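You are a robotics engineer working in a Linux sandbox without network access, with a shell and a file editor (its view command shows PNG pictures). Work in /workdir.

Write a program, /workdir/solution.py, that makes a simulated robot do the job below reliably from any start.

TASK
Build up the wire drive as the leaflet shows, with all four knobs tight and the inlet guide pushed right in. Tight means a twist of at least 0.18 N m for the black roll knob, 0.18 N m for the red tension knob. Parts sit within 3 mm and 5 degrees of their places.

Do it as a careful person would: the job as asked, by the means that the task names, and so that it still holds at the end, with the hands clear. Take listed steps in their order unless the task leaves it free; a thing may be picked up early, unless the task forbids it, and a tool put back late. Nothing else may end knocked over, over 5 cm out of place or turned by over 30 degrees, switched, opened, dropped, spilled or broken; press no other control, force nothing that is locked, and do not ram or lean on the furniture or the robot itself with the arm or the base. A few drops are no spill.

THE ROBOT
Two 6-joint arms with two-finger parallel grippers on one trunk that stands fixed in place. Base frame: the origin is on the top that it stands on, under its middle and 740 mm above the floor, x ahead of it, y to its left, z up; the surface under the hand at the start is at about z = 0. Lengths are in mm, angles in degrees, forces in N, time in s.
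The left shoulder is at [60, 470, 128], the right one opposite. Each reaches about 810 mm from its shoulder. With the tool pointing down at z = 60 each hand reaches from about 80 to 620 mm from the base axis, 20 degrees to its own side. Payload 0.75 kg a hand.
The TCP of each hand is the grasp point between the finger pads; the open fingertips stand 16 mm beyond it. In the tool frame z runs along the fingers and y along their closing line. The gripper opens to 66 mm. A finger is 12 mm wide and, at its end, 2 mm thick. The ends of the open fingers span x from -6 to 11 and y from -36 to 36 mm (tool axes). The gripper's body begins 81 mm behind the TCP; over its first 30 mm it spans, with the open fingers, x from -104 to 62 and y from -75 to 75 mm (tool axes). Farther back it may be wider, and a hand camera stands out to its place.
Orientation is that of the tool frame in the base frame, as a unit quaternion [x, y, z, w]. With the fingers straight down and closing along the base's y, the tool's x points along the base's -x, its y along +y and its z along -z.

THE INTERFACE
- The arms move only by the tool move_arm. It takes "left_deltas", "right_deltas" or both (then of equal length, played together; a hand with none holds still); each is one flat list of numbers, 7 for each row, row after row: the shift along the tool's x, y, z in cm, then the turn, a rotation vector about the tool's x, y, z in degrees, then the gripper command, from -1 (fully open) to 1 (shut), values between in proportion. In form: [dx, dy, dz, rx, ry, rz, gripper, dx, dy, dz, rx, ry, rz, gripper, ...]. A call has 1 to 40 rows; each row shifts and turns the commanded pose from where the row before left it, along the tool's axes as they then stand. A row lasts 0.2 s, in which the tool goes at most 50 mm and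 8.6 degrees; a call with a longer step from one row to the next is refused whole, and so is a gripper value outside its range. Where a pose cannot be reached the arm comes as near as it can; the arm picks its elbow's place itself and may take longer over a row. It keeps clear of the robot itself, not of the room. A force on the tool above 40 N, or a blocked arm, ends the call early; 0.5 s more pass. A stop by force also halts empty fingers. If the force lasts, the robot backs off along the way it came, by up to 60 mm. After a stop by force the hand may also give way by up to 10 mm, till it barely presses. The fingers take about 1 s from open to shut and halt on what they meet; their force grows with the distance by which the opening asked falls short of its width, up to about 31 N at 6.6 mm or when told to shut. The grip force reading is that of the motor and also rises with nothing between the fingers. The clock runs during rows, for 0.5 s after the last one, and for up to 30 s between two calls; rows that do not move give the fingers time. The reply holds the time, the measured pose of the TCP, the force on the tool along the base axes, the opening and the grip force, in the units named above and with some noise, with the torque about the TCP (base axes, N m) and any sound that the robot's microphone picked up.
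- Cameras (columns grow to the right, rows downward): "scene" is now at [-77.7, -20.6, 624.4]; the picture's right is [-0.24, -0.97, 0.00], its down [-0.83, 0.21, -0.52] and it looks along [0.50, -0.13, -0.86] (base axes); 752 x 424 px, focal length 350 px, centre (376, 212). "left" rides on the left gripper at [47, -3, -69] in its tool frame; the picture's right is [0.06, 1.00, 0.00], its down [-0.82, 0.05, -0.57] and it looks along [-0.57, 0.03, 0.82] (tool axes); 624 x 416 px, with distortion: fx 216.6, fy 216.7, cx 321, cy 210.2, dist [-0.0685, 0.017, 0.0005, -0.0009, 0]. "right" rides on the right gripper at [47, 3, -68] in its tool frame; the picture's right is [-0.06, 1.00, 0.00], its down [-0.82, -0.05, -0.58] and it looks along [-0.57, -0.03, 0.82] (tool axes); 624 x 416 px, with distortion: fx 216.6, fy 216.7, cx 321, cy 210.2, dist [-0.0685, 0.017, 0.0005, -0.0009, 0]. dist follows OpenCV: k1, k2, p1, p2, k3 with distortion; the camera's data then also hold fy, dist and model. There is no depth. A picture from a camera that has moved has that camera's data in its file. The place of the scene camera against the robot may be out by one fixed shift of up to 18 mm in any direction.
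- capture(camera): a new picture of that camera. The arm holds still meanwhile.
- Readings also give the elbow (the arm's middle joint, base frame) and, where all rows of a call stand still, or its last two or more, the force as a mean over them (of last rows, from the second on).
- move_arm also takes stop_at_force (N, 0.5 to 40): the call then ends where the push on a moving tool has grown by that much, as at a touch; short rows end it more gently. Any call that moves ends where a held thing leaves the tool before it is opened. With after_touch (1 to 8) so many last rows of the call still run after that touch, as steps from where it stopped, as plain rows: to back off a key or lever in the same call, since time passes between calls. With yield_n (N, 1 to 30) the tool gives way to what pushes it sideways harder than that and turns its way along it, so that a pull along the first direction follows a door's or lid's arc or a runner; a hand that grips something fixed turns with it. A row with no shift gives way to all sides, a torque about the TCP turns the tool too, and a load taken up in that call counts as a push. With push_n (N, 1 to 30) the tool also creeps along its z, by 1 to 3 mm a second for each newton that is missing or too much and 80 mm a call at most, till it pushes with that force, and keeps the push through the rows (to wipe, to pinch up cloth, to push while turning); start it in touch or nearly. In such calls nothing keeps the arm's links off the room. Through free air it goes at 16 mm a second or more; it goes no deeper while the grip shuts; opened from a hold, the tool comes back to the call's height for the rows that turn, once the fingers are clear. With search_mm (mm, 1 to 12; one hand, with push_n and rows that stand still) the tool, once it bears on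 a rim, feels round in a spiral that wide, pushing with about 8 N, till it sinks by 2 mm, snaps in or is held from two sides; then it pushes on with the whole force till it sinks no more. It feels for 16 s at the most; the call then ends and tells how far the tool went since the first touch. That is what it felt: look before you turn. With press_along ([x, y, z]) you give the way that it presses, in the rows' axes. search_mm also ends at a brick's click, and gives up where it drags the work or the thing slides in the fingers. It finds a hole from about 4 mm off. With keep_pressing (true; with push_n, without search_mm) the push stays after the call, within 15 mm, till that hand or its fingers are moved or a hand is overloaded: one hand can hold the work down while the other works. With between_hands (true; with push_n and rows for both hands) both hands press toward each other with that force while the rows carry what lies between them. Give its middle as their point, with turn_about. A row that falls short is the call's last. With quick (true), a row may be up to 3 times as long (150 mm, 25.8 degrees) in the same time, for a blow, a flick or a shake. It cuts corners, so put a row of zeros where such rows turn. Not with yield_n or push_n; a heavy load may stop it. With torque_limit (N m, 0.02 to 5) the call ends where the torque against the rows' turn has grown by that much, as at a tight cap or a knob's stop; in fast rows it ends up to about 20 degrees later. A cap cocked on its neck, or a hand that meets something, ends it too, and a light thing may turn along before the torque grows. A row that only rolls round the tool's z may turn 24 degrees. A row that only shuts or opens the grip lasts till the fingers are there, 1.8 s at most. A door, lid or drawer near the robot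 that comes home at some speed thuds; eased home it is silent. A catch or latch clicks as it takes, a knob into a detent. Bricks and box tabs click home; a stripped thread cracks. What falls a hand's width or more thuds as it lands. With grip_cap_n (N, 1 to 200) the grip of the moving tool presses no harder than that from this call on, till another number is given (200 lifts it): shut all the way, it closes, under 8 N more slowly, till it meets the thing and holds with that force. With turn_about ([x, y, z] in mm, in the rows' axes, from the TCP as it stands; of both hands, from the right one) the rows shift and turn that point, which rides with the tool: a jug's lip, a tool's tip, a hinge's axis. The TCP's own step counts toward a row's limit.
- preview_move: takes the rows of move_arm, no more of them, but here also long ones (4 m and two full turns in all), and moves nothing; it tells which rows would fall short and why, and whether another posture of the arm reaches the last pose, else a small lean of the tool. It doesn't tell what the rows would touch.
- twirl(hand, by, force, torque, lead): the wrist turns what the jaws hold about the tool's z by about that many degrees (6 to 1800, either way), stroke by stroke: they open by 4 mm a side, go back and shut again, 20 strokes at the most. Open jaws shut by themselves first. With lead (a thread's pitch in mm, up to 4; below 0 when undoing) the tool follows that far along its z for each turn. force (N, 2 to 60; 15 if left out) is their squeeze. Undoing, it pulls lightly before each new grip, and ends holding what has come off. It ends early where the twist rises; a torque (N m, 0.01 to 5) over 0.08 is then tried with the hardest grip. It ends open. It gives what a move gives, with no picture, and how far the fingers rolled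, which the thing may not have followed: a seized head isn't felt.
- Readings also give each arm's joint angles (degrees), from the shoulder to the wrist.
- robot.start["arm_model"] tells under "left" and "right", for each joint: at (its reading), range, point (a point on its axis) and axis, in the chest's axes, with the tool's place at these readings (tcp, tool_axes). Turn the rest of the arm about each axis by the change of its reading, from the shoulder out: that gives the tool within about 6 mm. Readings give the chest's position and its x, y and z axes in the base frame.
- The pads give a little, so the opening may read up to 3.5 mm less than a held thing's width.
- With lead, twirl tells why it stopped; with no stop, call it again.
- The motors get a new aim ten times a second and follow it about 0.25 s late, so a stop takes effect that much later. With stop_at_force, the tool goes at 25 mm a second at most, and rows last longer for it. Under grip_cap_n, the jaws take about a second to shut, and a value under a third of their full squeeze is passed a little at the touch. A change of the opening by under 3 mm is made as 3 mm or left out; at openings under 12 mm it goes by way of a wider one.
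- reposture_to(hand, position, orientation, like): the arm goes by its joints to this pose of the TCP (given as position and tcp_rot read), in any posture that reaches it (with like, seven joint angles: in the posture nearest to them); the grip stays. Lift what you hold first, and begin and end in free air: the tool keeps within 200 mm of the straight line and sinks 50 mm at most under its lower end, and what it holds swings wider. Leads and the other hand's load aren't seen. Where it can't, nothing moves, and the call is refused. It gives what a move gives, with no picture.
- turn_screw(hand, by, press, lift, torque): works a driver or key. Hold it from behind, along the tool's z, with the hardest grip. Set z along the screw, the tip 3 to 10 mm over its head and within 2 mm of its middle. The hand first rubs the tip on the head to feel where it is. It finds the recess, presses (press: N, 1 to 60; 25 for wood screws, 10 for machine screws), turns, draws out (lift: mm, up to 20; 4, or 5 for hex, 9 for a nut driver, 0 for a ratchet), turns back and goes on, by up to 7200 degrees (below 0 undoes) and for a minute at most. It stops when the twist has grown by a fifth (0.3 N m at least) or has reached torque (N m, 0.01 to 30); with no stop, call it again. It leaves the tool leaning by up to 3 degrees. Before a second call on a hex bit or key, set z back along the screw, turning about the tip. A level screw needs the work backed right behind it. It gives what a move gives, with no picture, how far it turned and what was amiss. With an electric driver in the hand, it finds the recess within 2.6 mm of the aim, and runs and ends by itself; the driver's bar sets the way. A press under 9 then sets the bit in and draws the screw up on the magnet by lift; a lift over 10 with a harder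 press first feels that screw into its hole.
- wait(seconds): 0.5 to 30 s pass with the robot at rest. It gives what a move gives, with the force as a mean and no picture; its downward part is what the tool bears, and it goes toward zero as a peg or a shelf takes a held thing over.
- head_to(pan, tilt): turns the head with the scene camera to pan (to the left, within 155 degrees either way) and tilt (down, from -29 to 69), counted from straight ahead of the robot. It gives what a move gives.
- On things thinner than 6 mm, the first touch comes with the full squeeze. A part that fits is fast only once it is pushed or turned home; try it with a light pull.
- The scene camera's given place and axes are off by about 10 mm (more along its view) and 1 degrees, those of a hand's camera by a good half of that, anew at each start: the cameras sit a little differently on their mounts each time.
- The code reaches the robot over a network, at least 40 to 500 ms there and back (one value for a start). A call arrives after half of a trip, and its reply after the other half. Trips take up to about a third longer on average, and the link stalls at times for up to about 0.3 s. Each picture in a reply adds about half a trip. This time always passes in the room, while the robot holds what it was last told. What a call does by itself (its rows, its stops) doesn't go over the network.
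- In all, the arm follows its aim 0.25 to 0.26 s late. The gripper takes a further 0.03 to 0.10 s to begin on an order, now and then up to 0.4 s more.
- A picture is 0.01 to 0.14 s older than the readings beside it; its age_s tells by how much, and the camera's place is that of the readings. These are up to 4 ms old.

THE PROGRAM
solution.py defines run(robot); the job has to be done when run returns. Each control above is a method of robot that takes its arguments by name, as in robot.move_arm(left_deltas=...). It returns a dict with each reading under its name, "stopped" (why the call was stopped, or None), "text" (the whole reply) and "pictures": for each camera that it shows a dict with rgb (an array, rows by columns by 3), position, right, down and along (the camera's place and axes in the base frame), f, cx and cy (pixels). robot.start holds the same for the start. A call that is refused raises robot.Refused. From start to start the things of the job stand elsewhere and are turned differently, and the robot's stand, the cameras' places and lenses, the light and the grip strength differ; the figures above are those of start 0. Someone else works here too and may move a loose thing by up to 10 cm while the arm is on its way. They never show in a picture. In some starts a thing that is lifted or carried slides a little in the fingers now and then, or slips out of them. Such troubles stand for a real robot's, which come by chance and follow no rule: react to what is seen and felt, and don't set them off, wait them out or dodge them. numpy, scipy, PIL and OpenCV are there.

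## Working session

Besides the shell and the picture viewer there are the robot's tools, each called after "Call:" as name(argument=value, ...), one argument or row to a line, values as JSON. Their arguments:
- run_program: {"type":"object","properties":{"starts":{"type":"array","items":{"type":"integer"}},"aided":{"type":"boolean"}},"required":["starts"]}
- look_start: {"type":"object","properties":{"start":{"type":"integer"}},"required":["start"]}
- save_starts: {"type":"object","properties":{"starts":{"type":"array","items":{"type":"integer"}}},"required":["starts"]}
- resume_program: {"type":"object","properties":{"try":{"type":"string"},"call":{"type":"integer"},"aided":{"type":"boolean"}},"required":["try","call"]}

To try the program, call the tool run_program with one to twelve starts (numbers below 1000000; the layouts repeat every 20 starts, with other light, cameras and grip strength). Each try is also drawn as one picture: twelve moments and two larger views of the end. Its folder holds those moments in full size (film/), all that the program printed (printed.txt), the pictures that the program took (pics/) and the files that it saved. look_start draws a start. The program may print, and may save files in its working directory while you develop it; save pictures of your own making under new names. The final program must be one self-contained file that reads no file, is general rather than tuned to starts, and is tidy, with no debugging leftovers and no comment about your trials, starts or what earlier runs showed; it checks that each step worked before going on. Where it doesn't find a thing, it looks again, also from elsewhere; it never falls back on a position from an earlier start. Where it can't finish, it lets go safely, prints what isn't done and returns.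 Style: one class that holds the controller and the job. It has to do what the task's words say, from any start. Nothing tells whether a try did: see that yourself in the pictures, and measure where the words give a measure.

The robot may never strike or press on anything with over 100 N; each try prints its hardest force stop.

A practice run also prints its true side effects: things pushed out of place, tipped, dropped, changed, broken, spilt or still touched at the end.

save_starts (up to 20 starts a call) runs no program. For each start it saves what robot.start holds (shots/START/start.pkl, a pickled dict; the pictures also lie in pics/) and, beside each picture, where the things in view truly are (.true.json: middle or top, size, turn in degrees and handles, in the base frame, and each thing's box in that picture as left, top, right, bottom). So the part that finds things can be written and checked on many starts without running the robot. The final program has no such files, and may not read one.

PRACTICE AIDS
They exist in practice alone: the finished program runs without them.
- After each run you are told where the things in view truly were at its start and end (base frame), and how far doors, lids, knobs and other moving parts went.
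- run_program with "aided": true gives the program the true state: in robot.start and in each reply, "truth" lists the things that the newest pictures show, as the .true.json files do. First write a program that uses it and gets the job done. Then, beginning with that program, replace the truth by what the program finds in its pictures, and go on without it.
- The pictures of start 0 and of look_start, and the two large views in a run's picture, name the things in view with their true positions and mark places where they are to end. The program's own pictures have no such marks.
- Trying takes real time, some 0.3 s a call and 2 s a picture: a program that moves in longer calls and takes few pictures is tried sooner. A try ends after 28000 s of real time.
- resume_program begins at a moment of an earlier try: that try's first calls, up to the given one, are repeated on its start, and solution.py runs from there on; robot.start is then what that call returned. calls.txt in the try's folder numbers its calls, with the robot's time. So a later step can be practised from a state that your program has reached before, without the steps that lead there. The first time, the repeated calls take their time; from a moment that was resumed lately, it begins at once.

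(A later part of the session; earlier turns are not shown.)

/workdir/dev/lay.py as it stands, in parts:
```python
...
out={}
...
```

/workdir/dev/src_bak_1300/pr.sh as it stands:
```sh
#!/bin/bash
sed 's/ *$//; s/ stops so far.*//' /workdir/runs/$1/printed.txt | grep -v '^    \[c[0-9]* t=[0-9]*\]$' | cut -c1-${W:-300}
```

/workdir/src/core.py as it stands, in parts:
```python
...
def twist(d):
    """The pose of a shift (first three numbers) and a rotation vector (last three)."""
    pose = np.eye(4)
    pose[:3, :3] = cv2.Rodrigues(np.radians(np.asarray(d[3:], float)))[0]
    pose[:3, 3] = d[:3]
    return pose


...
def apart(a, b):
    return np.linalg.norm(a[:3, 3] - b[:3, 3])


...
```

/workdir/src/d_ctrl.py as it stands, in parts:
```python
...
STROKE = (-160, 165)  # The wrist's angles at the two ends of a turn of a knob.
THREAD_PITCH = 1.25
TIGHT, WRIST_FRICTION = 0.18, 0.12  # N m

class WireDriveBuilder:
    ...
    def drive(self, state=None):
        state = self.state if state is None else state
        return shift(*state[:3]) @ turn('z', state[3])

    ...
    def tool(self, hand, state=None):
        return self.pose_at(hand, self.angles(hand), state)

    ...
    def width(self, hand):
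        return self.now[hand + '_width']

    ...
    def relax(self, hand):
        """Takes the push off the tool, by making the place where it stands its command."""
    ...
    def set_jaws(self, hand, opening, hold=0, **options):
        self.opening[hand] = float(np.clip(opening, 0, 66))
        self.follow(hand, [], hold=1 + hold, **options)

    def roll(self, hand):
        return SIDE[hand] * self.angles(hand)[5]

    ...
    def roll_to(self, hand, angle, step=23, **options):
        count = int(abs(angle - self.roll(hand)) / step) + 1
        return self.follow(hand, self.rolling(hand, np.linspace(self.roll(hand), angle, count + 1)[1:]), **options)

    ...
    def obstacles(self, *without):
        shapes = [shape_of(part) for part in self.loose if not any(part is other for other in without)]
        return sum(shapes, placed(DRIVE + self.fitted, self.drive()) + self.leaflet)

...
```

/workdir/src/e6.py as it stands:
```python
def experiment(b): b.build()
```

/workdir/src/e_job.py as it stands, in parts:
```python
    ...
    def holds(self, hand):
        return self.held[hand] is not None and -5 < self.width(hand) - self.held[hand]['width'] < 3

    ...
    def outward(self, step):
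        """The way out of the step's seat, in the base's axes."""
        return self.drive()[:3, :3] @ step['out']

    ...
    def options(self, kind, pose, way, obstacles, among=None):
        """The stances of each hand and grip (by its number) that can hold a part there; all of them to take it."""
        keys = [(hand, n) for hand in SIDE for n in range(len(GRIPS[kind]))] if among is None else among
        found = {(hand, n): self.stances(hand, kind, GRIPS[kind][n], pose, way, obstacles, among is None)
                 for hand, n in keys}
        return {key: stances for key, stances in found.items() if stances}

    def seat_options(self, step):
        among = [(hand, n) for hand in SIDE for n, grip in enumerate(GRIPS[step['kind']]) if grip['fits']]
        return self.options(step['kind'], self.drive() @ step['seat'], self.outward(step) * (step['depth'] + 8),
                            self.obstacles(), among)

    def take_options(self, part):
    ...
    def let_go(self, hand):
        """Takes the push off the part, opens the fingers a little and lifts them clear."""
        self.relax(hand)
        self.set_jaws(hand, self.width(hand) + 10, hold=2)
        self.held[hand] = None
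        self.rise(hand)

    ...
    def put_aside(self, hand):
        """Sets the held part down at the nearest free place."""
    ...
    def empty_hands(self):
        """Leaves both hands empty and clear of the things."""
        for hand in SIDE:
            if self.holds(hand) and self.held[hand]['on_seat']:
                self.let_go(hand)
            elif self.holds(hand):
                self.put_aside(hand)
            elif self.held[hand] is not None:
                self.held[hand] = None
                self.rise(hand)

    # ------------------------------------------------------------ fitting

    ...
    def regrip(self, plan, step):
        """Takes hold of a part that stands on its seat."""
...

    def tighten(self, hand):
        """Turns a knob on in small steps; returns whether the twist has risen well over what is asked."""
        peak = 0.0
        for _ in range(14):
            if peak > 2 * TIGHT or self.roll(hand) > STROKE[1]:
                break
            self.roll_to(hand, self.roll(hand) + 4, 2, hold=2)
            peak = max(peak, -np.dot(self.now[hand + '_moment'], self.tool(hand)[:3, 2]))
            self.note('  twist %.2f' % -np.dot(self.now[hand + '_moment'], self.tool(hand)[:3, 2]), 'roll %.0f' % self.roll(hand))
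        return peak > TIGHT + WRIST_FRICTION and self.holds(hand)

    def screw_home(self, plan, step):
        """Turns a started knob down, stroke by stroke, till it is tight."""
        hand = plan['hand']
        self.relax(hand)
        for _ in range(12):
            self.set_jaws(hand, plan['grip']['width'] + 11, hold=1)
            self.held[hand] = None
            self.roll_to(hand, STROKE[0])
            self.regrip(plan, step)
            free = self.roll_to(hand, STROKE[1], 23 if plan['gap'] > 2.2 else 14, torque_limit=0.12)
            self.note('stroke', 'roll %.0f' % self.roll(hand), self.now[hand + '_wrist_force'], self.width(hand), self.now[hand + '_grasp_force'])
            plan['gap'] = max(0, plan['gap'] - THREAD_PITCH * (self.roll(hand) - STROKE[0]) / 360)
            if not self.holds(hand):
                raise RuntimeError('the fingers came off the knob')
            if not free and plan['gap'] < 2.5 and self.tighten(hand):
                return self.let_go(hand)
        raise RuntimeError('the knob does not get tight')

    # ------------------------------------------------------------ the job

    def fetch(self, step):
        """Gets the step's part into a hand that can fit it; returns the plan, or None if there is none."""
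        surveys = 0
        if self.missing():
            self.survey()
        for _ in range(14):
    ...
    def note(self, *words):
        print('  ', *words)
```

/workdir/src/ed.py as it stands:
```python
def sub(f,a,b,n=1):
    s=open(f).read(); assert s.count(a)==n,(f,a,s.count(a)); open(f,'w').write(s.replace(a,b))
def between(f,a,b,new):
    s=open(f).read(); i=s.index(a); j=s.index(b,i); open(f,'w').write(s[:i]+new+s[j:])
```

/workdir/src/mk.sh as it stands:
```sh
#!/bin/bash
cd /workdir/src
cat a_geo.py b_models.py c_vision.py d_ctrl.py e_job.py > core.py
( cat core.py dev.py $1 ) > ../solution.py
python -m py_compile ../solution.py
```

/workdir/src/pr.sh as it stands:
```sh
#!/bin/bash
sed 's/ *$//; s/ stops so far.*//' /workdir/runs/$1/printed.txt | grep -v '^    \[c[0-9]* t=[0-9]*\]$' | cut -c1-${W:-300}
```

```bash
cd /workdir/src; cp -r /workdir/src /workdir/dev/src_bak_1430; python - <<'E'
from ed import *
f='e_job.py'
between(f,"    def tighten(self, hand):","    # ------------------------------------------------------------ the job",'''    def tighten(self, hand):
        """Turns a knob on in small steps, till it is amply tight or the fingers slip; returns the highest twist."""
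        start, peak = self.tool(hand), 0.0
        for _ in range(14):
            self.roll_to(hand, self.roll(hand) + 4, 2, hold=2)
            felt = -np.dot(self.now[hand + '_moment'], self.tool(hand)[:3, 2])
            self.note('  twist %.2f' % felt, 'roll %.0f' % self.roll(hand), 'drift %.1f' % apart(start, self.tool(hand)))
            slipping = apart(start, self.tool(hand)) > 1.3 or TIGHT + TWIST_DOUBT < peak > felt + 0.03
            peak = max(peak, felt)
            if peak > TIGHT + 1.6 * TWIST_DOUBT or slipping or self.roll(hand) > STROKE[1]:
                break
        return peak

    def screw_home(self, plan, step):
        """Turns a started knob down, stroke by stroke, till it is tight."""
        hand = plan['hand']
        self.relax(hand)
        for _ in range(14):
            self.set_jaws(hand, plan['grip']['width'] + 11, hold=1)
            self.held[hand] = None
            if not self.roll_to(hand, STROKE[0], stop_at_force=25):
                raise RuntimeError('the open fingers met something')
            self.regrip(plan, step)
            start = self.tool(hand)
            free = self.roll_to(hand, STROKE[1], 23 if plan['gap'] > 2.2 else 14, torque_limit=0.12)
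            self.note('stroke', 'roll %.0f' % self.roll(hand), self.now[hand + '_wrist_force'], self.width(hand), self.now[hand + '_grasp_force'], 'drift %.1f' % apart(start, self.tool(hand)))
            plan['gap'] = max(0, plan['gap'] - THREAD_PITCH * (self.roll(hand) - STROKE[0]) / 360)
            if not free:
                if self.holds(hand) and plan['gap'] < 2.5 and self.tighten(hand) > TIGHT + TWIST_DOUBT:
                    return self.let_go(hand)
                self.relax(hand)
            if not self.holds(hand) or np.hypot(*(self.tool(hand) - start)[:2, 3]) > 3:
                raise RuntimeError('the fingers slipped on the knob')
        raise RuntimeError('the knob does not get tight')

''')
sub(f,"self.roll_to(hand, STROKE[0], stop_at_force=25)","self.roll_to(hand, STROKE[0])")
between(f,"            if self.holds(hand) and self.held[hand]['on_seat']:","    # ------------------------------------------------------------ fitting",'''            if self.holds(hand) and not self.held[hand]['on_seat']:
                self.put_aside(hand)
            elif self.held[hand] is not None:
                self.let_go(hand)

''')
sub(f,'''        return self.options(step['kind'], self.drive() @ step['seat'], self.outward(step) * (step['depth'] + 8),
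                            self.obstacles(), among)
''','''        options = self.options(step['kind'], self.drive() @ step['seat'], self.outward(step) * (step['depth'] + 8),
                               self.obstacles(), among)
        return {key: [(2 * cost, tool) for cost, tool in stances] for key, stances in options.items()}
''')
sub('d_ctrl.py',"TIGHT, WRIST_FRICTION = 0.18, 0.12  # N m","TIGHT, TWIST_DOUBT = 0.18, 0.09  # N m: the twist asked for, and how far its reading may be out.")
E
./mk.sh e6.py; (python lay.py 0 1 2 3 4 5 6 7 8 9 > /tmp/l1.txt &  python lay.py 10 11 12 13 14 15 16 17 18 19 > /tmp/l2.txt; wait); cut -c1-200 /tmp/l1.txt /tmp/l2.txt
```

```text
0 [ 290. -100.] [0.77 0.76] 12 r2 l0 l5>r0 r2 r2 r0 r0 r3 r4 r0 r1 l1/24 8s []
1 [340.   0.] [0.77 0.77] 12 l2 l0 l1 l2 r2 r5>l0 r0 r6 r7 r5>l0 r0 l1 21s []
2 [ 340. -100.] [0.73 0.78] 12 r0 l1 r4 r2 l7>r2 r0 r0 r4 r10*>r3 r1 r2 l1/24 15s []
3 [290. -50.] [0.73 0.81] 12 l2 l0 l1/24 l2 r2 r0 r2 r3 r3 r2 r1 l4 4s []
4 [ 340. -100.] [0.73 0.82] 12 l5/24 r0 r2 l2 l7>r2 r0 r0 r3 r5 r6>r0 r6>r0 l1/24 20s []
5 [340.   0.] [0.77 0.7 ] 12 l1 l0 r0 l2 l2 r5>l0 r3 r5 r7 r5>l0 r1 l1/24 18s []
6 [240. -50.] [0.74 0.74] 12 l11/41>r1 l0 l10/40>l1 r2 l2 r0 r0 r3 r5 r0 r7/24>r0 l4 22s []
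7 [ 340. -100.] [0.77 0.75] 12 r3 l1 l5>r0 r2 r4/24 r0 r0 r3 r10>r3 r0 r7>r0 l1/24 20s []
8 [340.   0.] [0.74 0.64] 12 l1 l0 l1 l2 l2 r5>l0 r0 r6 r7 r5>l0 r1 l1 40s []
9 [342.  50.] [0.75 0.6 ] 12 l0 l0 l2 l2 l2 r5>l0 r1 r8>l3 r8>l3 r5>l0 r4 l1 18s []
10 [290.  50.] [0.79 0.8 ] 12 l1 l0 l0 l2 l5 l6>l0 r0 r9 r15*>r6 l7/24>l0 r0 l2 24s []
11 [340.   0.] [0.77 0.81] 12 l2 l0 r0 l2 l2 r5>l0 r0 r5 r13>l5 r5>l0 r0 l1 35s []
12 [340.   0.] [0.78 0.83] 12 l4/24 l0 l1 l2 r2 r5>l0 r0 r6 r7 r5>l0 r1 l1 16s []
13 [290. -50.] [0.78 0.78] 12 l2 l0 r0 l2 l4/24 r0 r0 r3 r4 r3 r6>r0 l1/24 13s []
14 [340.   0.] [0.74 0.77] 12 l6 l0 l1 l2 l2 r5>l0 r0 r5 r11>l5 r5>l0 r0 l1 38s []
15 [340.   0.] [0.78 0.83] 12 l1 l0 l1 l2 r2 r5>l0 r0 r5 r6 r5>l0 r0 l5 32s []
16 [340.   0.] [0.77 0.75] 12 l1 l0 l1 l2 l4/24 r5>l0 r0 r5 r7 r5>l0 r0 l3 22s []
17 [ 340. -100.] [0.75 0.64] 12 r3 l1 r1/24 r2 l7>r2 r0 r1 r3 r9 r1 r2 l1/24 12s []
18 [ 340. -100.] [0.77 0.75] 12 r2 r1 l6>r0 r2 l7>r2 r0 r0 r4 r3 r0 r0 l1/24 7s []
19 [ 290. -100.] [0.76 0.81] 12 r3 r0 r3/24 l2 r2 r0 r0 r3 r7 r1 r5>r0 l3/24 7s []
```

Call:
run_program(
  starts=[123,128,137,138,122,124,126,127,129,131,132,136],
)

```text
start 123: the program ran to its end; ended at 1332 s after 716 calls; force stops 0; side effects: none; picture: runs/021_start123/film.png
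truly, at the start (base frame, mm): centre guide middle [183.0, 113.0, 17.0], turned -159.0 degrees; inlet guide middle [103.0, 204.0, 8.0], turned 72.0 degrees; drive gear middle [402.0, 74.0, 12.0], turned -111.0 degrees; blue feed roll middle [146.0, -31.0, 7.0], turned 65.0 degrees; pressure arm middle [407.0, -269.0, 14.0], turned -45.0 degrees; drive gear middle [319.0, 311.0, 12.0], turned 41.0 degrees; blue feed roll middle [261.0, 194.0, 7.0], turned 164.0 degrees; pressure arm middle [429.0, -145.0, 14.0], turned 147.0 degrees; black roll knob middle [318.0, -194.0, 10.0], turned 70.0 degrees; red tension knob middle [199.0, -236.0, 14.0], turned 60.0 degrees; black roll knob middle [279.0, -261.0, 10.0], turned 41.0 degrees; red tension knob middle [182.0, -297.0, 14.0], turned -66.0 degrees; wire drive leaflet middle [602.0, 2.0, 133.0], turned -88.0 degrees
truly, at the end (base frame, mm): centre guide middle [290.0, -50.0, 67.0], turned -89.0 degrees; inlet guide middle [290.0, 43.0, 69.0], turned -136.0 degrees; drive gear middle [270.0, -90.0, 64.0], turned -90.0 degrees; blue feed roll middle [269.0, -90.0, 69.0], turned 3.0 degrees; pressure arm middle [318.0, -10.0, 64.0], turned -90.0 degrees; drive gear middle [269.0, -10.0, 64.0], turned -37.0 degrees; blue feed roll middle [270.0, -11.0, 69.0], turned 68.0 degrees; pressure arm middle [319.0, -89.0, 64.0], turned -90.0 degrees; black roll knob middle [270.0, -90.0, 85.0], turned 152.0 degrees; red tension knob middle [334.0, 13.0, 86.0], turned -102.0 degrees; black roll knob middle [270.0, -10.0, 85.0], turned -112.0 degrees; red tension knob middle [334.0, -113.0, 86.0], turned 126.0 degrees

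start 128: the program ran to its end; ended at 1629 s after 887 calls; force stops 0; side effects: none; picture: runs/021_start128/film.png
truly, at the start (base frame, mm): centre guide middle [198.0, 32.0, 17.0], turned -58.0 degrees; inlet guide middle [275.0, 179.0, 8.0], turned 54.0 degrees; drive gear middle [174.0, 179.0, 12.0], turned -36.0 degrees; blue feed roll middle [311.0, 270.0, 7.0], turned -111.0 degrees; pressure arm middle [410.0, -293.0, 14.0], turned -24.0 degrees; drive gear middle [258.0, 369.0, 12.0], turned -165.0 degrees; blue feed roll middle [361.0, 355.0, 7.0], turned -144.0 degrees; pressure arm middle [442.0, -104.0, 14.0], turned 109.0 degrees; black roll knob middle [368.0, -166.0, 10.0], turned 165.0 degrees; red tension knob middle [252.0, -93.0, 14.0], turned 24.0 degrees; black roll knob middle [296.0, -231.0, 10.0], turned 178.0 degrees; red tension knob middle [192.0, -243.0, 14.0], turned -90.0 degrees
truly, at the end (base frame, mm): centre guide middle [340.0, 0.0, 67.0], turned 90.0 degrees; inlet guide middle [340.0, 93.0, 69.0], turned -154.0 degrees; drive gear middle [319.0, 40.0, 64.0], turned -134.0 degrees; blue feed roll middle [320.0, -40.0, 69.0], turned 148.0 degrees; pressure arm middle [369.0, 40.0, 64.0], turned -91.0 degrees; drive gear middle [320.0, -40.0, 64.0], turned 33.0 degrees; blue feed roll middle [320.0, 41.0, 69.0], turned 128.0 degrees; pressure arm middle [369.0, -40.0, 64.0], turned -90.0 degrees; black roll knob middle [320.0, -40.0, 85.0], turned -86.0 degrees; red tension knob middle [384.0, -63.0, 86.0], turned -160.0 degrees; black roll knob middle [319.0, 40.0, 85.0], turned -97.0 degrees; red tension knob middle [384.0, 63.0, 86.0], turned -1.0 degrees

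start 137: the program ran to its end; ended at 1488 s after 770 calls; force stops 0; side effects: none; picture: runs/021_start137/film.png
truly, at the start (base frame, mm): centre guide middle [186.0, 73.0, 17.0], turned 177.0 degrees; inlet guide middle [326.0, 93.0, 8.0], turned 91.0 degrees; drive gear middle [92.0, -77.0, 12.0], turned -27.0 degrees; blue feed roll middle [152.0, -159.0, 7.0], turned 18.0 degrees; pressure arm middle [479.0, -30.0, 14.0], turned -163.0 degrees; drive gear middle [147.0, 210.0, 12.0], turned -149.0 degrees; blue feed roll middle [414.0, 212.0, 7.0], turned 132.0 degrees; pressure arm middle [403.0, -389.0, 14.0], turned 110.0 degrees; black roll knob middle [366.0, -266.0, 10.0], turned 62.0 degrees; red tension knob middle [204.0, -277.0, 14.0], turned 89.0 degrees; black roll knob middle [223.0, -341.0, 10.0], turned -84.0 degrees; red tension knob middle [156.0, -297.0, 14.0], turned -37.0 degrees; wire drive leaflet middle [655.0, -60.0, 133.0], turned -91.0 degrees
truly, at the end (base frame, mm): centre guide middle [340.0, -100.0, 67.0], turned 92.0 degrees; inlet guide middle [340.0, -7.0, 69.0], turned -176.0 degrees; drive gear middle [319.0, -140.0, 64.0], turned -97.0 degrees; blue feed roll middle [320.0, -61.0, 69.0], turned 48.0 degrees; pressure arm middle [369.0, -60.0, 64.0], turned -90.0 degrees; drive gear middle [320.0, -60.0, 64.0], turned -44.0 degrees; blue feed roll middle [319.0, -140.0, 69.0], turned -178.0 degrees; pressure arm middle [369.0, -139.0, 64.0], turned -91.0 degrees; black roll knob middle [319.0, -60.0, 85.0], turned 167.0 degrees; red tension knob middle [384.0, -37.0, 86.0], turned -80.0 degrees; black roll knob middle [320.0, -140.0, 85.0], turned 109.0 degrees; red tension knob middle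 [384.0, -163.0, 86.0], turned 104.0 degrees

start 138: the program ran to its end; ended at 1413 s after 775 calls; force stops 0; side effects: none; picture: runs/021_start138/film.png
truly, at the start (base frame, mm): centre guide middle [272.0, 76.0, 17.0], turned -56.0 degrees; inlet guide middle [163.0, 99.0, 8.0], turned 69.0 degrees; drive gear middle [88.0, 164.0, 12.0], turned -71.0 degrees; blue feed roll middle [503.0, -63.0, 7.0], turned 178.0 degrees; pressure arm middle [440.0, -293.0, 14.0], turned -8.0 degrees; drive gear middle [160.0, 30.0, 12.0], turned -178.0 degrees; blue feed roll middle [390.0, 127.0, 7.0], turned -93.0 degrees; pressure arm middle [260.0, -467.0, 14.0], turned -171.0 degrees; black roll knob middle [254.0, -228.0, 10.0], turned -74.0 degrees; red tension knob middle [183.0, -213.0, 14.0], turned 87.0 degrees; black roll knob middle [455.0, -382.0, 10.0], turned -89.0 degrees; red tension knob middle [281.0, -353.0, 14.0], turned -9.0 degrees; wire drive leaflet middle [665.0, -156.0, 133.0], turned -90.0 degrees
truly, at the end (base frame, mm): centre guide middle [340.0, -100.0, 67.0], turned 91.0 degrees; inlet guide middle [340.0, -7.0, 69.0], turned -38.0 degrees; drive gear middle [319.0, -140.0, 64.0], turned -17.0 degrees; blue feed roll middle [319.0, -140.0, 69.0], turned -146.0 degrees; pressure arm middle [369.0, -59.0, 64.0], turned -91.0 degrees; drive gear middle [320.0, -60.0, 64.0], turned 103.0 degrees; blue feed roll middle [320.0, -60.0, 69.0], turned -160.0 degrees; pressure arm middle [369.0, -139.0, 64.0], turned -90.0 degrees; black roll knob middle [320.0, -60.0, 85.0], turned 113.0 degrees; red tension knob middle [384.0, -163.0, 86.0], turned -86.0 degrees; black roll knob middle [320.0, -140.0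, 85.0], turned 106.0 degrees; red tension knob middle [384.0, -37.0, 86.0], turned -172.0 degrees

start 122: the program ran to its end; ended at 414 s after 296 calls; force stops 5, the hardest at 41 N; side effects: none; picture: runs/021_start122/film.png
truly, at the start (base frame, mm): centre guide middle [213.0, -22.0, 17.0], turned 108.0 degrees; inlet guide middle [213.0, 82.0, 8.0], turned 124.0 degrees; drive gear middle [330.0, 205.0, 12.0], turned -8.0 degrees; blue feed roll middle [431.0, 134.0, 7.0], turned 83.0 degrees; pressure arm middle [223.0, -149.0, 14.0], turned -85.0 degrees; drive gear middle [446.0, 25.0, 12.0], turned -158.0 degrees; blue feed roll middle [155.0, -30.0, 7.0], turned -169.0 degrees; pressure arm middle [431.0, -336.0, 14.0], turned -4.0 degrees; black roll knob middle [341.0, -294.0, 10.0], turned -112.0 degrees; red tension knob middle [336.0, -229.0, 14.0], turned -55.0 degrees; black roll knob middle [295.0, -360.0, 10.0], turned -68.0 degrees; red tension knob middle [171.0, -286.0, 14.0], turned -62.0 degrees; wire drive leaflet middle [625.0, -95.0, 133.0], turned -96.0 degrees
truly, at the end (base frame, mm): centre guide middle [340.0, -99.0, 67.0], turned 92.0 degrees; inlet guide middle [213.0, 82.0, 8.0], turned 124.0 degrees; drive gear middle [320.0, -60.0, 64.0], turned -74.0 degrees; blue feed roll middle [431.0, 134.0, 7.0], turned 83.0 degrees; pressure arm middle [223.0, -149.0, 14.0], turned -85.0 degrees; drive gear middle [446.0, 25.0, 12.0], turned -158.0 degrees; blue feed roll middle [155.0, -30.0, 7.0], turned -169.0 degrees; pressure arm middle [431.0, -336.0, 14.0], turned -4.0 degrees; black roll knob middle [341.0, -294.0, 10.0], turned -112.0 degrees; red tension knob middle [336.0, -229.0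, 14.0], turned -55.0 degrees; black roll knob middle [295.0, -360.0, 10.0], turned -68.0 degrees; red tension knob middle [171.0, -286.0, 14.0], turned -62.0 degrees

start 124: the program ran to its end; ended at 1277 s after 716 calls; force stops 0; side effects: none; picture: runs/021_start124/film.png
truly, at the start (base frame, mm): centre guide middle [101.0, 48.0, 17.0], turned -3.0 degrees; inlet guide middle [220.0, 134.0, 8.0], turned 86.0 degrees; drive gear middle [219.0, -42.0, 12.0], turned 134.0 degrees; blue feed roll middle [369.0, 114.0, 7.0], turned 60.0 degrees; pressure arm middle [181.0, -260.0, 14.0], turned 48.0 degrees; drive gear middle [446.0, -4.0, 12.0], turned 180.0 degrees; blue feed roll middle [484.0, 213.0, 7.0], turned -110.0 degrees; pressure arm middle [400.0, -428.0, 14.0], turned 66.0 degrees; black roll knob middle [368.0, -274.0, 10.0], turned 72.0 degrees; red tension knob middle [255.0, -130.0, 14.0], turned 18.0 degrees; black roll knob middle [269.0, -227.0, 10.0], turned 74.0 degrees; red tension knob middle [228.0, -370.0, 14.0], turned -63.0 degrees; wire drive leaflet middle [636.0, -153.0, 133.0], turned -97.0 degrees
truly, at the end (base frame, mm): centre guide middle [340.0, -100.0, 67.0], turned 91.0 degrees; inlet guide middle [340.0, -7.0, 69.0], turned -115.0 degrees; drive gear middle [320.0, -60.0, 64.0], turned -119.0 degrees; blue feed roll middle [320.0, -139.0, 69.0], turned 105.0 degrees; pressure arm middle [368.0, -140.0, 64.0], turned -90.0 degrees; drive gear middle [320.0, -140.0, 64.0], turned 149.0 degrees; blue feed roll middle [320.0, -61.0, 69.0], turned -169.0 degrees; pressure arm middle [369.0, -60.0, 64.0], turned -90.0 degrees; black roll knob middle [320.0, -140.0, 85.0], turned -110.0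 degrees; red tension knob middle [384.0, -37.0, 86.0], turned -150.0 degrees; black roll knob middle [320.0, -60.0, 85.0], turned -134.0 degrees; red tension knob middle [384.0, -163.0, 86.0], turned -179.0 degrees

start 126: the program ran to its end; ended at 1515 s after 821 calls; force stops 0; side effects: none; picture: runs/021_start126/film.png
truly, at the start (base frame, mm): centre guide middle [85.0, 68.0, 17.0], turned 70.0 degrees; inlet guide middle [98.0, 214.0, 8.0], turned 60.0 degrees; drive gear middle [231.0, 155.0, 12.0], turned -24.0 degrees; blue feed roll middle [364.0, -186.0, 7.0], turned 9.0 degrees; pressure arm middle [212.0, -401.0, 14.0], turned -112.0 degrees; drive gear middle [21.0, 114.0, 12.0], turned -134.0 degrees; blue feed roll middle [334.0, 59.0, 7.0], turned 36.0 degrees; pressure arm middle [438.0, -444.0, 14.0], turned 76.0 degrees; black roll knob middle [246.0, -210.0, 10.0], turned 171.0 degrees; red tension knob middle [75.0, -139.0, 14.0], turned -48.0 degrees; black roll knob middle [277.0, -270.0, 10.0], turned -167.0 degrees; red tension knob middle [152.0, -198.0, 14.0], turned -81.0 degrees; wire drive leaflet middle [536.0, -43.0, 133.0], turned -91.0 degrees
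truly, at the end (base frame, mm): centre guide middle [240.0, -50.0, 67.0], turned -90.0 degrees; inlet guide middle [240.0, 43.0, 69.0], turned -4.0 degrees; drive gear middle [220.0, -10.0, 64.0], turned -106.0 degrees; blue feed roll middle [220.0, -10.0, 69.0], turned 104.0 degrees; pressure arm middle [269.0, -90.0, 64.0], turned -89.0 degrees; drive gear middle [220.0, -90.0, 64.0], turned -71.0 degrees; blue feed roll middle [220.0, -90.0, 69.0], turned 81.0 degrees; pressure arm middle [268.0, -10.0, 64.0], turned -90.0 degrees; black roll knob middle [220.0, -10.0, 85.0], turned -71.0 degrees; red tension knob middle [284.0, -113.0, 86.0], turned 74.0 degrees; black roll knob middle [220.0, -90.0, 85.0], turned 41.0 degrees; red tension knob middle [284.0, 13.0, 86.0], turned 120.0 degrees

start 127: the program ran to its end; ended at 1389 s after 780 calls; force stops 0; side effects: none; picture: runs/021_start127/film.png
truly, at the start (base frame, mm): centre guide middle [313.0, 93.0, 17.0], turned 127.0 degrees; inlet guide middle [318.0, 159.0, 8.0], turned 68.0 degrees; drive gear middle [455.0, 58.0, 12.0], turned -74.0 degrees; blue feed roll middle [180.0, -63.0, 7.0], turned -103.0 degrees; pressure arm middle [512.0, -400.0, 14.0], turned -73.0 degrees; drive gear middle [414.0, 183.0, 12.0], turned 40.0 degrees; blue feed roll middle [149.0, 124.0, 7.0], turned 99.0 degrees; pressure arm middle [494.0, -37.0, 14.0], turned -90.0 degrees; black roll knob middle [466.0, -244.0, 10.0], turned -65.0 degrees; red tension knob middle [185.0, -140.0, 14.0], turned 110.0 degrees; black roll knob middle [342.0, -272.0, 10.0], turned 98.0 degrees; red tension knob middle [166.0, -358.0, 14.0], turned 81.0 degrees; wire drive leaflet middle [659.0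, -16.0, 133.0], turned -90.0 degrees
truly, at the end (base frame, mm): centre guide middle [340.0, -100.0, 67.0], turned -90.0 degrees; inlet guide middle [340.0, -7.0, 69.0], turned -30.0 degrees; drive gear middle [320.0, -140.0, 64.0], turned -71.0 degrees; blue feed roll middle [319.0, -60.0, 69.0], turned -73.0 degrees; pressure arm middle [368.0, -60.0, 64.0], turned -90.0 degrees; drive gear middle [320.0, -60.0, 64.0], turned -17.0 degrees; blue feed roll middle [320.0, -140.0, 69.0], turned 56.0 degrees; pressure arm middle [369.0, -140.0, 64.0], turned -91.0 degrees; black roll knob middle [319.0, -140.0, 85.0], turned 127.0 degrees; red tension knob middle [384.0, -37.0, 86.0], turned -55.0 degrees; black roll knob middle [319.0, -60.0, 85.0], turned -117.0 degrees; red tension knob middle [384.0, -163.0, 86.0], turned 175.0 degrees

start 129: the program ran to its end; ended at 1493 s after 797 calls; force stops 0; side effects: none; picture: runs/021_start129/film.png
truly, at the start (base frame, mm): centre guide middle [219.0, 286.0, 17.0], turned -37.0 degrees; inlet guide middle [288.0, 209.0, 8.0], turned 59.0 degrees; drive gear middle [343.0, 314.0, 12.0], turned -84.0 degrees; blue feed roll middle [177.0, 81.0, 7.0], turned -27.0 degrees; pressure arm middle [191.0, -127.0, 14.0], turned -37.0 degrees; drive gear middle [155.0, 346.0, 12.0], turned 5.0 degrees; blue feed roll middle [463.0, 146.0, 7.0], turned 92.0 degrees; pressure arm middle [567.0, -246.0, 14.0], turned 70.0 degrees; black roll knob middle [362.0, -151.0, 10.0], turned -107.0 degrees; red tension knob middle [303.0, -116.0, 14.0], turned -66.0 degrees; black roll knob middle [253.0, -259.0, 10.0], turned 82.0 degrees; red tension knob middle [162.0, -207.0, 14.0], turned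 -18.0 degrees; wire drive leaflet middle [656.0, 37.0, 133.0], turned -87.0 degrees
truly, at the end (base frame, mm): centre guide middle [340.0, 50.0, 67.0], turned -91.0 degrees; inlet guide middle [340.0, 143.0, 69.0], turned -111.0 degrees; drive gear middle [320.0, 90.0, 64.0], turned -165.0 degrees; blue feed roll middle [320.0, 10.0, 69.0], turned 60.0 degrees; pressure arm middle [369.0, 90.0, 64.0], turned -90.0 degrees; drive gear middle [320.0, 10.0, 64.0], turned 108.0 degrees; blue feed roll middle [320.0, 89.0, 69.0], turned -5.0 degrees; pressure arm middle [369.0, 10.0, 64.0], turned -90.0 degrees; black roll knob middle [319.0, 10.0, 85.0], turned 97.0 degrees; red tension knob middle [384.0, -13.0, 86.0], turned 122.0 degrees; black roll knob middle [319.0, 90.0, 85.0], turned 167.0 degrees; red tension knob middle [384.0, 113.0, 86.0], turned 75.0 degrees

start 131: the program ran to its end; ended at 1711 s after 927 calls; force stops 0; side effects: none; picture: runs/021_start131/film.png
truly, at the start (base frame, mm): centre guide middle [361.0, 154.0, 17.0], turned 105.0 degrees; inlet guide middle [250.0, 275.0, 8.0], turned 76.0 degrees; drive gear middle [418.0, 369.0, 12.0], turned -104.0 degrees; blue feed roll middle [218.0, 65.0, 7.0], turned -91.0 degrees; pressure arm middle [471.0, -319.0, 14.0], turned -101.0 degrees; drive gear middle [185.0, -38.0, 12.0], turned -122.0 degrees; blue feed roll middle [283.0, 179.0, 7.0], turned -116.0 degrees; pressure arm middle [102.0, -179.0, 14.0], turned -118.0 degrees; black roll knob middle [456.0, -96.0, 10.0], turned 109.0 degrees; red tension knob middle [254.0, -186.0, 14.0], turned 153.0 degrees; black roll knob middle [402.0, -235.0, 10.0], turned 141.0 degrees; red tension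 knob middle [260.0, -293.0, 14.0], turned -73.0 degrees; wire drive leaflet middle [626.0, -3.0, 133.0], turned -92.0 degrees
truly, at the end (base frame, mm): centre guide middle [340.0, 0.0, 67.0], turned 90.0 degrees; inlet guide middle [250.0, 275.0, 8.0], turned 76.0 degrees; drive gear middle [320.0, 40.0, 64.0], turned 160.0 degrees; blue feed roll middle [320.0, -40.0, 69.0], turned 177.0 degrees; pressure arm middle [369.0, 40.0, 64.0], turned -90.0 degrees; drive gear middle [320.0, -40.0, 64.0], turned -173.0 degrees; blue feed roll middle [320.0, 40.0, 69.0], turned -177.0 degrees; pressure arm middle [369.0, -40.0, 64.0], turned -90.0 degrees; black roll knob middle [320.0, -40.0, 85.0], turned -59.0 degrees; red tension knob middle [384.0, 63.0, 86.0], turned 125.0 degrees; black roll knob middle [319.0, 40.0, 85.0], turned -137.0 degrees; red tension knob middle [430.0, -118.0, 14.0], turned 152.0 degrees

start 132: the program ran to its end; ended at 1643 s after 758 calls; force stops 0; side effects: none; picture: runs/021_start132/film.png
truly, at the start (base frame, mm): centre guide middle [80.0, 69.0, 17.0], turned 18.0 degrees; inlet guide middle [344.0, 288.0, 8.0], turned 96.0 degrees; drive gear middle [474.0, 147.0, 12.0], turned 136.0 degrees; blue feed roll middle [404.0, -175.0, 7.0], turned 39.0 degrees; pressure arm middle [130.0, -189.0, 14.0], turned -86.0 degrees; drive gear middle [321.0, 212.0, 12.0], turned 16.0 degrees; blue feed roll middle [167.0, 58.0, 7.0], turned 83.0 degrees; pressure arm middle [348.0, -336.0, 14.0], turned 12.0 degrees; black roll knob middle [237.0, -112.0, 10.0], turned 54.0 degrees; red tension knob middle [169.0, -70.0, 14.0], turned 106.0 degrees; black roll knob middle [340.0, -236.0, 10.0],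 turned 16.0 degrees; red tension knob middle [233.0, -257.0, 14.0], turned -104.0 degrees; wire drive leaflet middle [656.0, -46.0, 133.0], turned -90.0 degrees
truly, at the end (base frame, mm): centre guide middle [340.0, 0.0, 67.0], turned -90.0 degrees; inlet guide middle [340.0, 93.0, 69.0], turned -165.0 degrees; drive gear middle [320.0, -40.0, 64.0], turned 42.0 degrees; blue feed roll middle [319.0, -40.0, 69.0], turned 142.0 degrees; pressure arm middle [369.0, 40.0, 64.0], turned -90.0 degrees; drive gear middle [320.0, 40.0, 64.0], turned -79.0 degrees; blue feed roll middle [320.0, 41.0, 69.0], turned 154.0 degrees; pressure arm middle [369.0, -40.0, 64.0], turned -90.0 degrees; black roll knob middle [319.0, 40.0, 85.0], turned 137.0 degrees; red tension knob middle [384.0, 63.0, 86.0], turned -14.0 degrees; black roll knob middle [320.0, -40.0, 85.0], turned -149.0 degrees; red tension knob middle [384.0, -63.0, 86.0], turned 85.0 degrees

start 136: the program ran to its end; ended at 1448 s after 748 calls; force stops 0; side effects: none; picture: runs/021_start136/film.png
truly, at the start (base frame, mm): centre guide middle [284.0, 217.0, 17.0], turned -90.0 degrees; inlet guide middle [223.0, 288.0, 8.0], turned 80.0 degrees; drive gear middle [312.0, 327.0, 12.0], turned 74.0 degrees; blue feed roll middle [229.0, 41.0, 7.0], turned -174.0 degrees; pressure arm middle [204.0, -51.0, 14.0], turned -90.0 degrees; drive gear middle [378.0, 157.0, 12.0], turned -35.0 degrees; blue feed roll middle [99.0, 20.0, 7.0], turned -108.0 degrees; pressure arm middle [544.0, -350.0, 14.0], turned 142.0 degrees; black roll knob middle [399.0, -181.0, 10.0], turned -45.0 degrees; red tension knob middle [247.0, -180.0, 14.0], turned -145.0 degrees; black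 roll knob middle [406.0, -305.0, 10.0], turned -85.0 degrees; red tension knob middle [147.0, -219.0, 14.0], turned -66.0 degrees; wire drive leaflet middle [596.0, -53.0, 133.0], turned -99.0 degrees
truly, at the end (base frame, mm): centre guide middle [340.0, 0.0, 67.0], turned 88.0 degrees; inlet guide middle [340.0, 93.0, 69.0], turned -74.0 degrees; drive gear middle [320.0, 40.0, 64.0], turned -13.0 degrees; blue feed roll middle [320.0, 40.0, 69.0], turned 110.0 degrees; pressure arm middle [369.0, 41.0, 64.0], turned -91.0 degrees; drive gear middle [320.0, -40.0, 64.0], turned -130.0 degrees; blue feed roll middle [320.0, -40.0, 69.0], turned -48.0 degrees; pressure arm middle [369.0, -39.0, 64.0], turned -91.0 degrees; black roll knob middle [319.0, -40.0, 85.0], turned 156.0 degrees; red tension knob middle [384.0, -63.0, 86.0], turned 47.0 degrees; black roll knob middle [319.0, 40.0, 85.0], turned -4.0 degrees; red tension knob middle [384.0, 63.0, 86.0], turned -101.0 degrees
```

```bash
cd /workdir/src; W=220 ./pr.sh 021_start122 | tail -n +8 | head -120
```

```text
  #23 at grasp [ 0.72  0.51 -0.2  -0.07  0.21  0.13]
  #24 held centre guide share 0.95 [ 0.76  0.15 -0.99 -0.27 -0.67  0.27] w 32.9
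  #25 held centre guide share 0.98 [ 0.13  0.05 -0.25 -0.06 -0.07 -0.06] w 32.9
  #25 drive right share 0.78 wide 0.78 [-0.01  0.    0.02  0.13 -0.01  0.06]
  #26 held centre guide share 0.98 [ 0.04 -0.04 -0.02 -0.03 -0.15  0.15] w 32.9
  #26 drive right share 0.77 wide 0.78 [-0.04 -0.01 -0.01  0.09  0.03  0.04]
  #26 lined [ 0.7   1.78 13.55  0.15  0.03  0.09] 1.9
  #26 lined [-1.07 -0.67 11.42  0.03  0.38 -0.22] 1.3
  #26 lined [ 1.1   0.19 12.78  0.07 -0.42  0.25] 1.1
  #26 lined [ 1.43 -0.97 13.37 -0.18 -0.21 -0.01] 1.7
  #26 lined [ 1.46 -0.29 12.98 -0.06 -0.32  0.12] 1.5
  #26 lined [-0.71 -0.68 10.48 -0.16 -0.2   0.28] 1.0
    [c104 t=193] the right: [-0.7, 0.2, 0.1]
  #27 held centre guide share 0.98 [-0.04  0.01  0.05  0.01 -0.11  0.03] w 32.9
  #27 pressed [-1.16  0.23  1.18 -0.48 -0.73  1.88] [-2.2, -4.3, 6.1]
  #28 drive right share 0.76 wide 0.76 [ 0.01  0.    0.01  0.07 -0.02  0.03]
  #28 seated 0.2 share 0.94
  #28 == STEP gear [-20.5  40.   52. ] t=200
  #28 plan left gear cost 1.2 fit tilt 12 [329.07 198.8   30.26] [318.09 -60.14  81.5 ]
  #29 loose [('gear', array([327.51, 205.25,  -0.14]), 0, 0.78)]
  #29 at grasp [ 0.02 -0.41  0.23  0.22  0.13 -0.09]
  #30 held gear share 0.80 [-0.01  0.01  0.45 -0.03 -0.34  0.02] w 21.1
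  #31 held gear share 0.77 [-0.01 -0.08  0.03 -0.11  0.41  0.04] w 21.1
  #31 drive left share 0.78 wide 0.78 [-0.12 -0.01  0.08 -0.04  0.1  -0.04]
  #32 held gear share 0.70 [-0.06 -0.04  0.02 -0.08  0.17  0.03] w 21.1
  #32 lined [-2.16 -0.49 25.09 -0.13  0.35  0.33] 2.2
  #32 lined [-1.2   0.11 30.69 -0.01  0.25 -0.21] 1.2
  #32 lined [-0.44 -0.82 32.98 -0.01 -0.01 -0.2 ] 0.9
    [c141 t=250] row 2 (left hand): SANK the left: [1.1, -1.8, -1.4]
  #33 held gear share 0.66 [ 1.47  0.01 -1.57  0.25  0.93 -0.12] w 20.9
  #33 pressed [ 0.26 -0.33  0.55 -0.08 -0.62  0.41] [0.9, -1.1, 2.4]
  #34 drive left share 0.78 wide 0.77 [-0.11 -0.    0.04 -0.01  0.1  -0.05]
  #34 seated 0.7 share 0.56
  #34 == STEP gear [-20.5 -40.   52. ] t=258
  #34 plan right gear cost 4.4 fit tilt 24 [442.03  23.09  30.38] [ 317.29 -143.39   82.23]
  #35 loose [('gear', array([441.82,  26.43,  -0.11]), 0, 0.76)]
  #35 at grasp [-4.53  0.02 -4.63 -0.04 -0.76  0.08]
gear: the fingers met something on their way down
  #35 SETBACK
  #35 plan right gear cost 3.4 fit tilt 24 [439.27  23.88  30.88] [ 317.29 -143.39   82.23]
  #36 loose [('gear', array([441.48,  26.43,   0.19]), 0, 0.73)]
    [c183 t=299] row 2 (right hand): the force on the tool passed its limit at 40 N (the readings are from after the stop)
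  #36 at grasp [-5.33 -0.43 -5.37 -0.17 -1.22  0.55]
gear: the fingers met something on their way down
  #36 SETBACK
  #36 plan right gear cost 3.3 fit tilt 24 [438.93  23.89  31.18] [ 317.29 -143.39   82.23]
  #37 loose [('gear', array([441.55,  26.29,   0.35]), 0, 0.74)]
  #37 at grasp [-4.12 -0.57 -4.52 -0.04 -0.76  0.07]
gear: the fingers met something on their way down
  #37 SETBACK
  #37 plan right gear cost 3.3 fit tilt 24 [439.    23.74  31.34] [ 317.29 -143.39   82.23]
  #38 loose [('gear', array([441.72,  26.33,   0.17]), 0, 0.75)]
    [c220 t=335] row 2 (right hand): the force on the tool passed its limit at 40 N (the readings are from after the stop)
  #38 at grasp [-5.13 -0.59 -5.33 -0.22 -1.09  0.46]
gear: the fingers met something on their way down
  #38 SETBACK
  #38 plan right gear cost 3.3 fit tilt 24 [439.17  23.78  31.16] [ 317.29 -143.39   82.23]
  #39 loose [('gear', array([441.44,  26.07,   0.33]), 0, 0.75)]
    [c238 t=352] row 2 (right hand): the force on the tool passed its limit at 41 N (the readings are from after the stop)
  #39 at grasp [-5.91  0.82 -5.31 -0.18 -1.33  0.29]
gear: the fingers met something on their way down
  #39 SETBACK
  #39 plan right gear cost 3.2 fit tilt 24 [438.89  23.52  31.32] [ 317.29 -143.39   82.23]
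  #40 loose [('gear', array([441.6 ,  26.19,   0.27]), 0, 0.76)]
  #40 at grasp [-4.81  1.21 -4.58 -0.29 -0.9   0.49]
gear: the fingers met something on their way down
  #40 SETBACK
  #40 plan right gear cost 3.2 fit tilt 24 [439.05  23.64  31.26] [ 317.29 -143.39   82.23]
  #41 loose [('gear', array([441.52,  26.34,   0.21]), 0, 0.73)]
    [c274 t=388] row 2 (right hand): the force on the tool passed its limit at 40 N (the readings are from after the stop)
  #41 at grasp [-5.17  0.4  -5.28 -0.18 -0.94  0.25]
gear: the fingers met something on their way down
  #41 SETBACK
  #41 plan right gear cost 3.3 fit tilt 24 [438.97  23.79  31.2 ] [ 317.29 -143.39   82.23]
  #42 loose [('gear', array([441.53,  26.46,   0.13]), 0, 0.73)]
    [c292 t=405] row 2 (right hand): the force on the tool passed its limit at 40 N (the readings are from after the stop)
  #42 at grasp [-4.81 -0.02 -5.54 -0.17 -0.95  0.35]
gear: the fingers met something on their way down
  #42 SETBACK
Stopped: the gear could not be fitted.
Not fitted: gear, feed roll, feed roll, black knob, black knob, pressure arm, pressure arm, red knob, red knob, inlet guide.
END
```

```bash
cd /workdir/src; W=260 ./pr.sh 021_start131 | awk '/STEP red knob \[ 44. -63/{f=1} f' | head -120; for r in /workdir/runs/021*; do echo $r; grep -B1 SETBACK $r/printed.txt | grep -v "SETBACK\|^--" | cut -c1-100; done
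```

```text
  #114 == STEP red knob [ 44. -63.  72.] t=1205
  #114 plan right red knob cost 0.0 fit tilt 0 [ 253.54 -293.18   25.64] [379.91 -64.2   96.55]
  #115 loose [('red knob', array([ 253.99, -293.57,    0.12]), 0, 0.74)]
  #115 at grasp [ 0.44  0.51  0.07 -0.16  0.13 -0.  ]
  #116 held red knob share 0.78 [-0.77 -0.08  0.3  -0.12  0.14 -0.01] w 25.2
  #117 held red knob share 0.81 [-0.2  -0.05  0.15  0.08  0.08 -0.  ] w 25.2
  #118 held red knob share 0.77 [-0.09 -0.03  0.02  0.04  0.05  0.  ] w 25.2
  #118 lined [ 0.44  0.83 10.33  0.12 -0.29 -0.02] 0.9
  #118 lined [ 0.3   0.22 14.81 -0.08 -0.12  0.14] 0.4
  #119 held red knob share 0.62 [-0.32 -0.03  0.18 -0.11 -0.08  0.  ] w 25.2
  #119 pressed [-2.7  -0.68  9.7  -0.31  0.82  0.22] [4.4, 4.4, 11.2]
  #119 pulled 2.9 [-3.9, -5.3, -1.3]
  #120 seated 7.8 share 0.19
  #120 at grasp [ 0.56 -0.47  0.57 -0.02  0.21 -0.21]
red knob: the fingers did not get hold of the part
  #120 SETBACK
  #121 seated -1.2 share 0.13
  #122 seated 3.9 share 0.14
  #123 seated -0.4 share 0.12
  #124 seated -1.1 share 0.17
  #125 seated 6.1 share 0.19
  #126 seated 7.5 share 0.10
  #126 at grasp [0.22 0.11 0.18 0.12 0.12 0.31]
red knob: the fingers did not get hold of the part
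  #126 SETBACK
  #127 seated -0.7 share 0.13
  #128 seated 3.8 share 0.13
  #129 seated 3.5 share 0.10
  #130 seated -1.0 share 0.17
  #131 seated 6.7 share 0.13
  #132 seated 7.0 share 0.11
  #132 at grasp [-0.36 -0.19 -0.07  0.19  0.36 -0.26]
red knob: the fingers did not get hold of the part
  #132 SETBACK
  #133 seated 7.2 share 0.13
  #134 seated 3.6 share 0.13
  #135 seated 7.8 share 0.12
  #136 seated -0.5 share 0.22
  #137 seated 6.8 share 0.18
  #138 seated -1.9 share 0.14
  #138 at grasp [-0.13 -0.44 -2.29  0.19 -0.11 -0.18]
red knob: the fingers did not get hold of the part
  #138 SETBACK
  #139 seated -1.7 share 0.15
  #140 seated 6.5 share 0.12
  #141 seated -1.0 share 0.10
  #142 seated -0.6 share 0.17
  #143 seated 6.3 share 0.15
  #144 seated -1.5 share 0.16
  #144 at grasp [ 0.23 -0.09 -0.82  0.12  0.21 -0.39]
red knob: the fingers did not get hold of the part
  #144 SETBACK
  #145 seated -1.6 share 0.15
  #146 seated 3.7 share 0.10
  #147 seated -0.4 share 0.09
  #148 seated -0.8 share 0.20
  #149 seated 6.4 share 0.19
  #150 seated -1.2 share 0.10
  #150 at grasp [-0.37 -0.2  -0.09 -0.31 -0.48  0.43]
red knob: the fingers did not get hold of the part
  #150 SETBACK
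  #151 seated -1.6 share 0.18
  #152 seated 4.3 share 0.16
  #153 seated 7.2 share 0.08
  #154 seated -0.4 share 0.15
  #155 seated 6.4 share 0.15
  #156 seated 7.3 share 0.11
  #156 at grasp [-0.7   0.09 -2.01 -0.05 -0.07 -0.04]
red knob: the fingers did not get hold of the part
  #156 SETBACK
  #157 seated 3.5 share 0.10
  #158 seated 6.3 share 0.13
  #159 seated 4.3 share 0.08
  #160 seated -0.7 share 0.19
  #161 seated 6.3 share 0.21
  #162 seated -1.0 share 0.10
  #162 at grasp [-0.81  0.16 -1.07 -0.19  0.01  0.08]
red knob: the fingers did not get hold of the part
  #162 SETBACK
Stopped: the red knob could not be fitted.
Not fitted: red knob, inlet guide.
END
/workdir/runs/021_start122
gear: the fingers met something on their way down
gear: the fingers met something on their way down
gear: the fingers met something on their way down
gear: the fingers met something on their way down
gear: the fingers met something on their way down
gear: the fingers met something on their way down
gear: the fingers met something on their way down
gear: the fingers met something on their way down
/workdir/runs/021_start123
red knob: the fingers slipped on the knob
red knob: the fingers slipped on the knob
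/workdir/runs/021_start124
/workdir/runs/021_start126
/workdir/runs/021_start127
/workdir/runs/021_start128
pressure arm: a pose is out of reach of the right arm
pressure arm: it does not show how the part sits in the fingers
/workdir/runs/021_start129
pressure arm: it does not show how the part sits in the fingers
pressure arm: stopped in row 1 (right hand): the held thing left the tool; the commanded pose is now
/workdir/runs/021_start131
red knob: the fingers did not get hold of the part
red knob: the fingers did not get hold of the part
red knob: the fingers did not get hold of the part
red knob: the fingers did not get hold of the part
red knob: the fingers did not get hold of the part
red knob: the fingers did not get hold of the part
red knob: the fingers did not get hold of the part
red knob: the fingers did not get hold of the part
/workdir/runs/021_start132
/workdir/runs/021_start136
/workdir/runs/021_start137
feed roll: the part is not in the fingers
pressure arm: stopped in row 31 (right hand): the held thing left the tool; the commanded pose is no
/workdir/runs/021_start138
```

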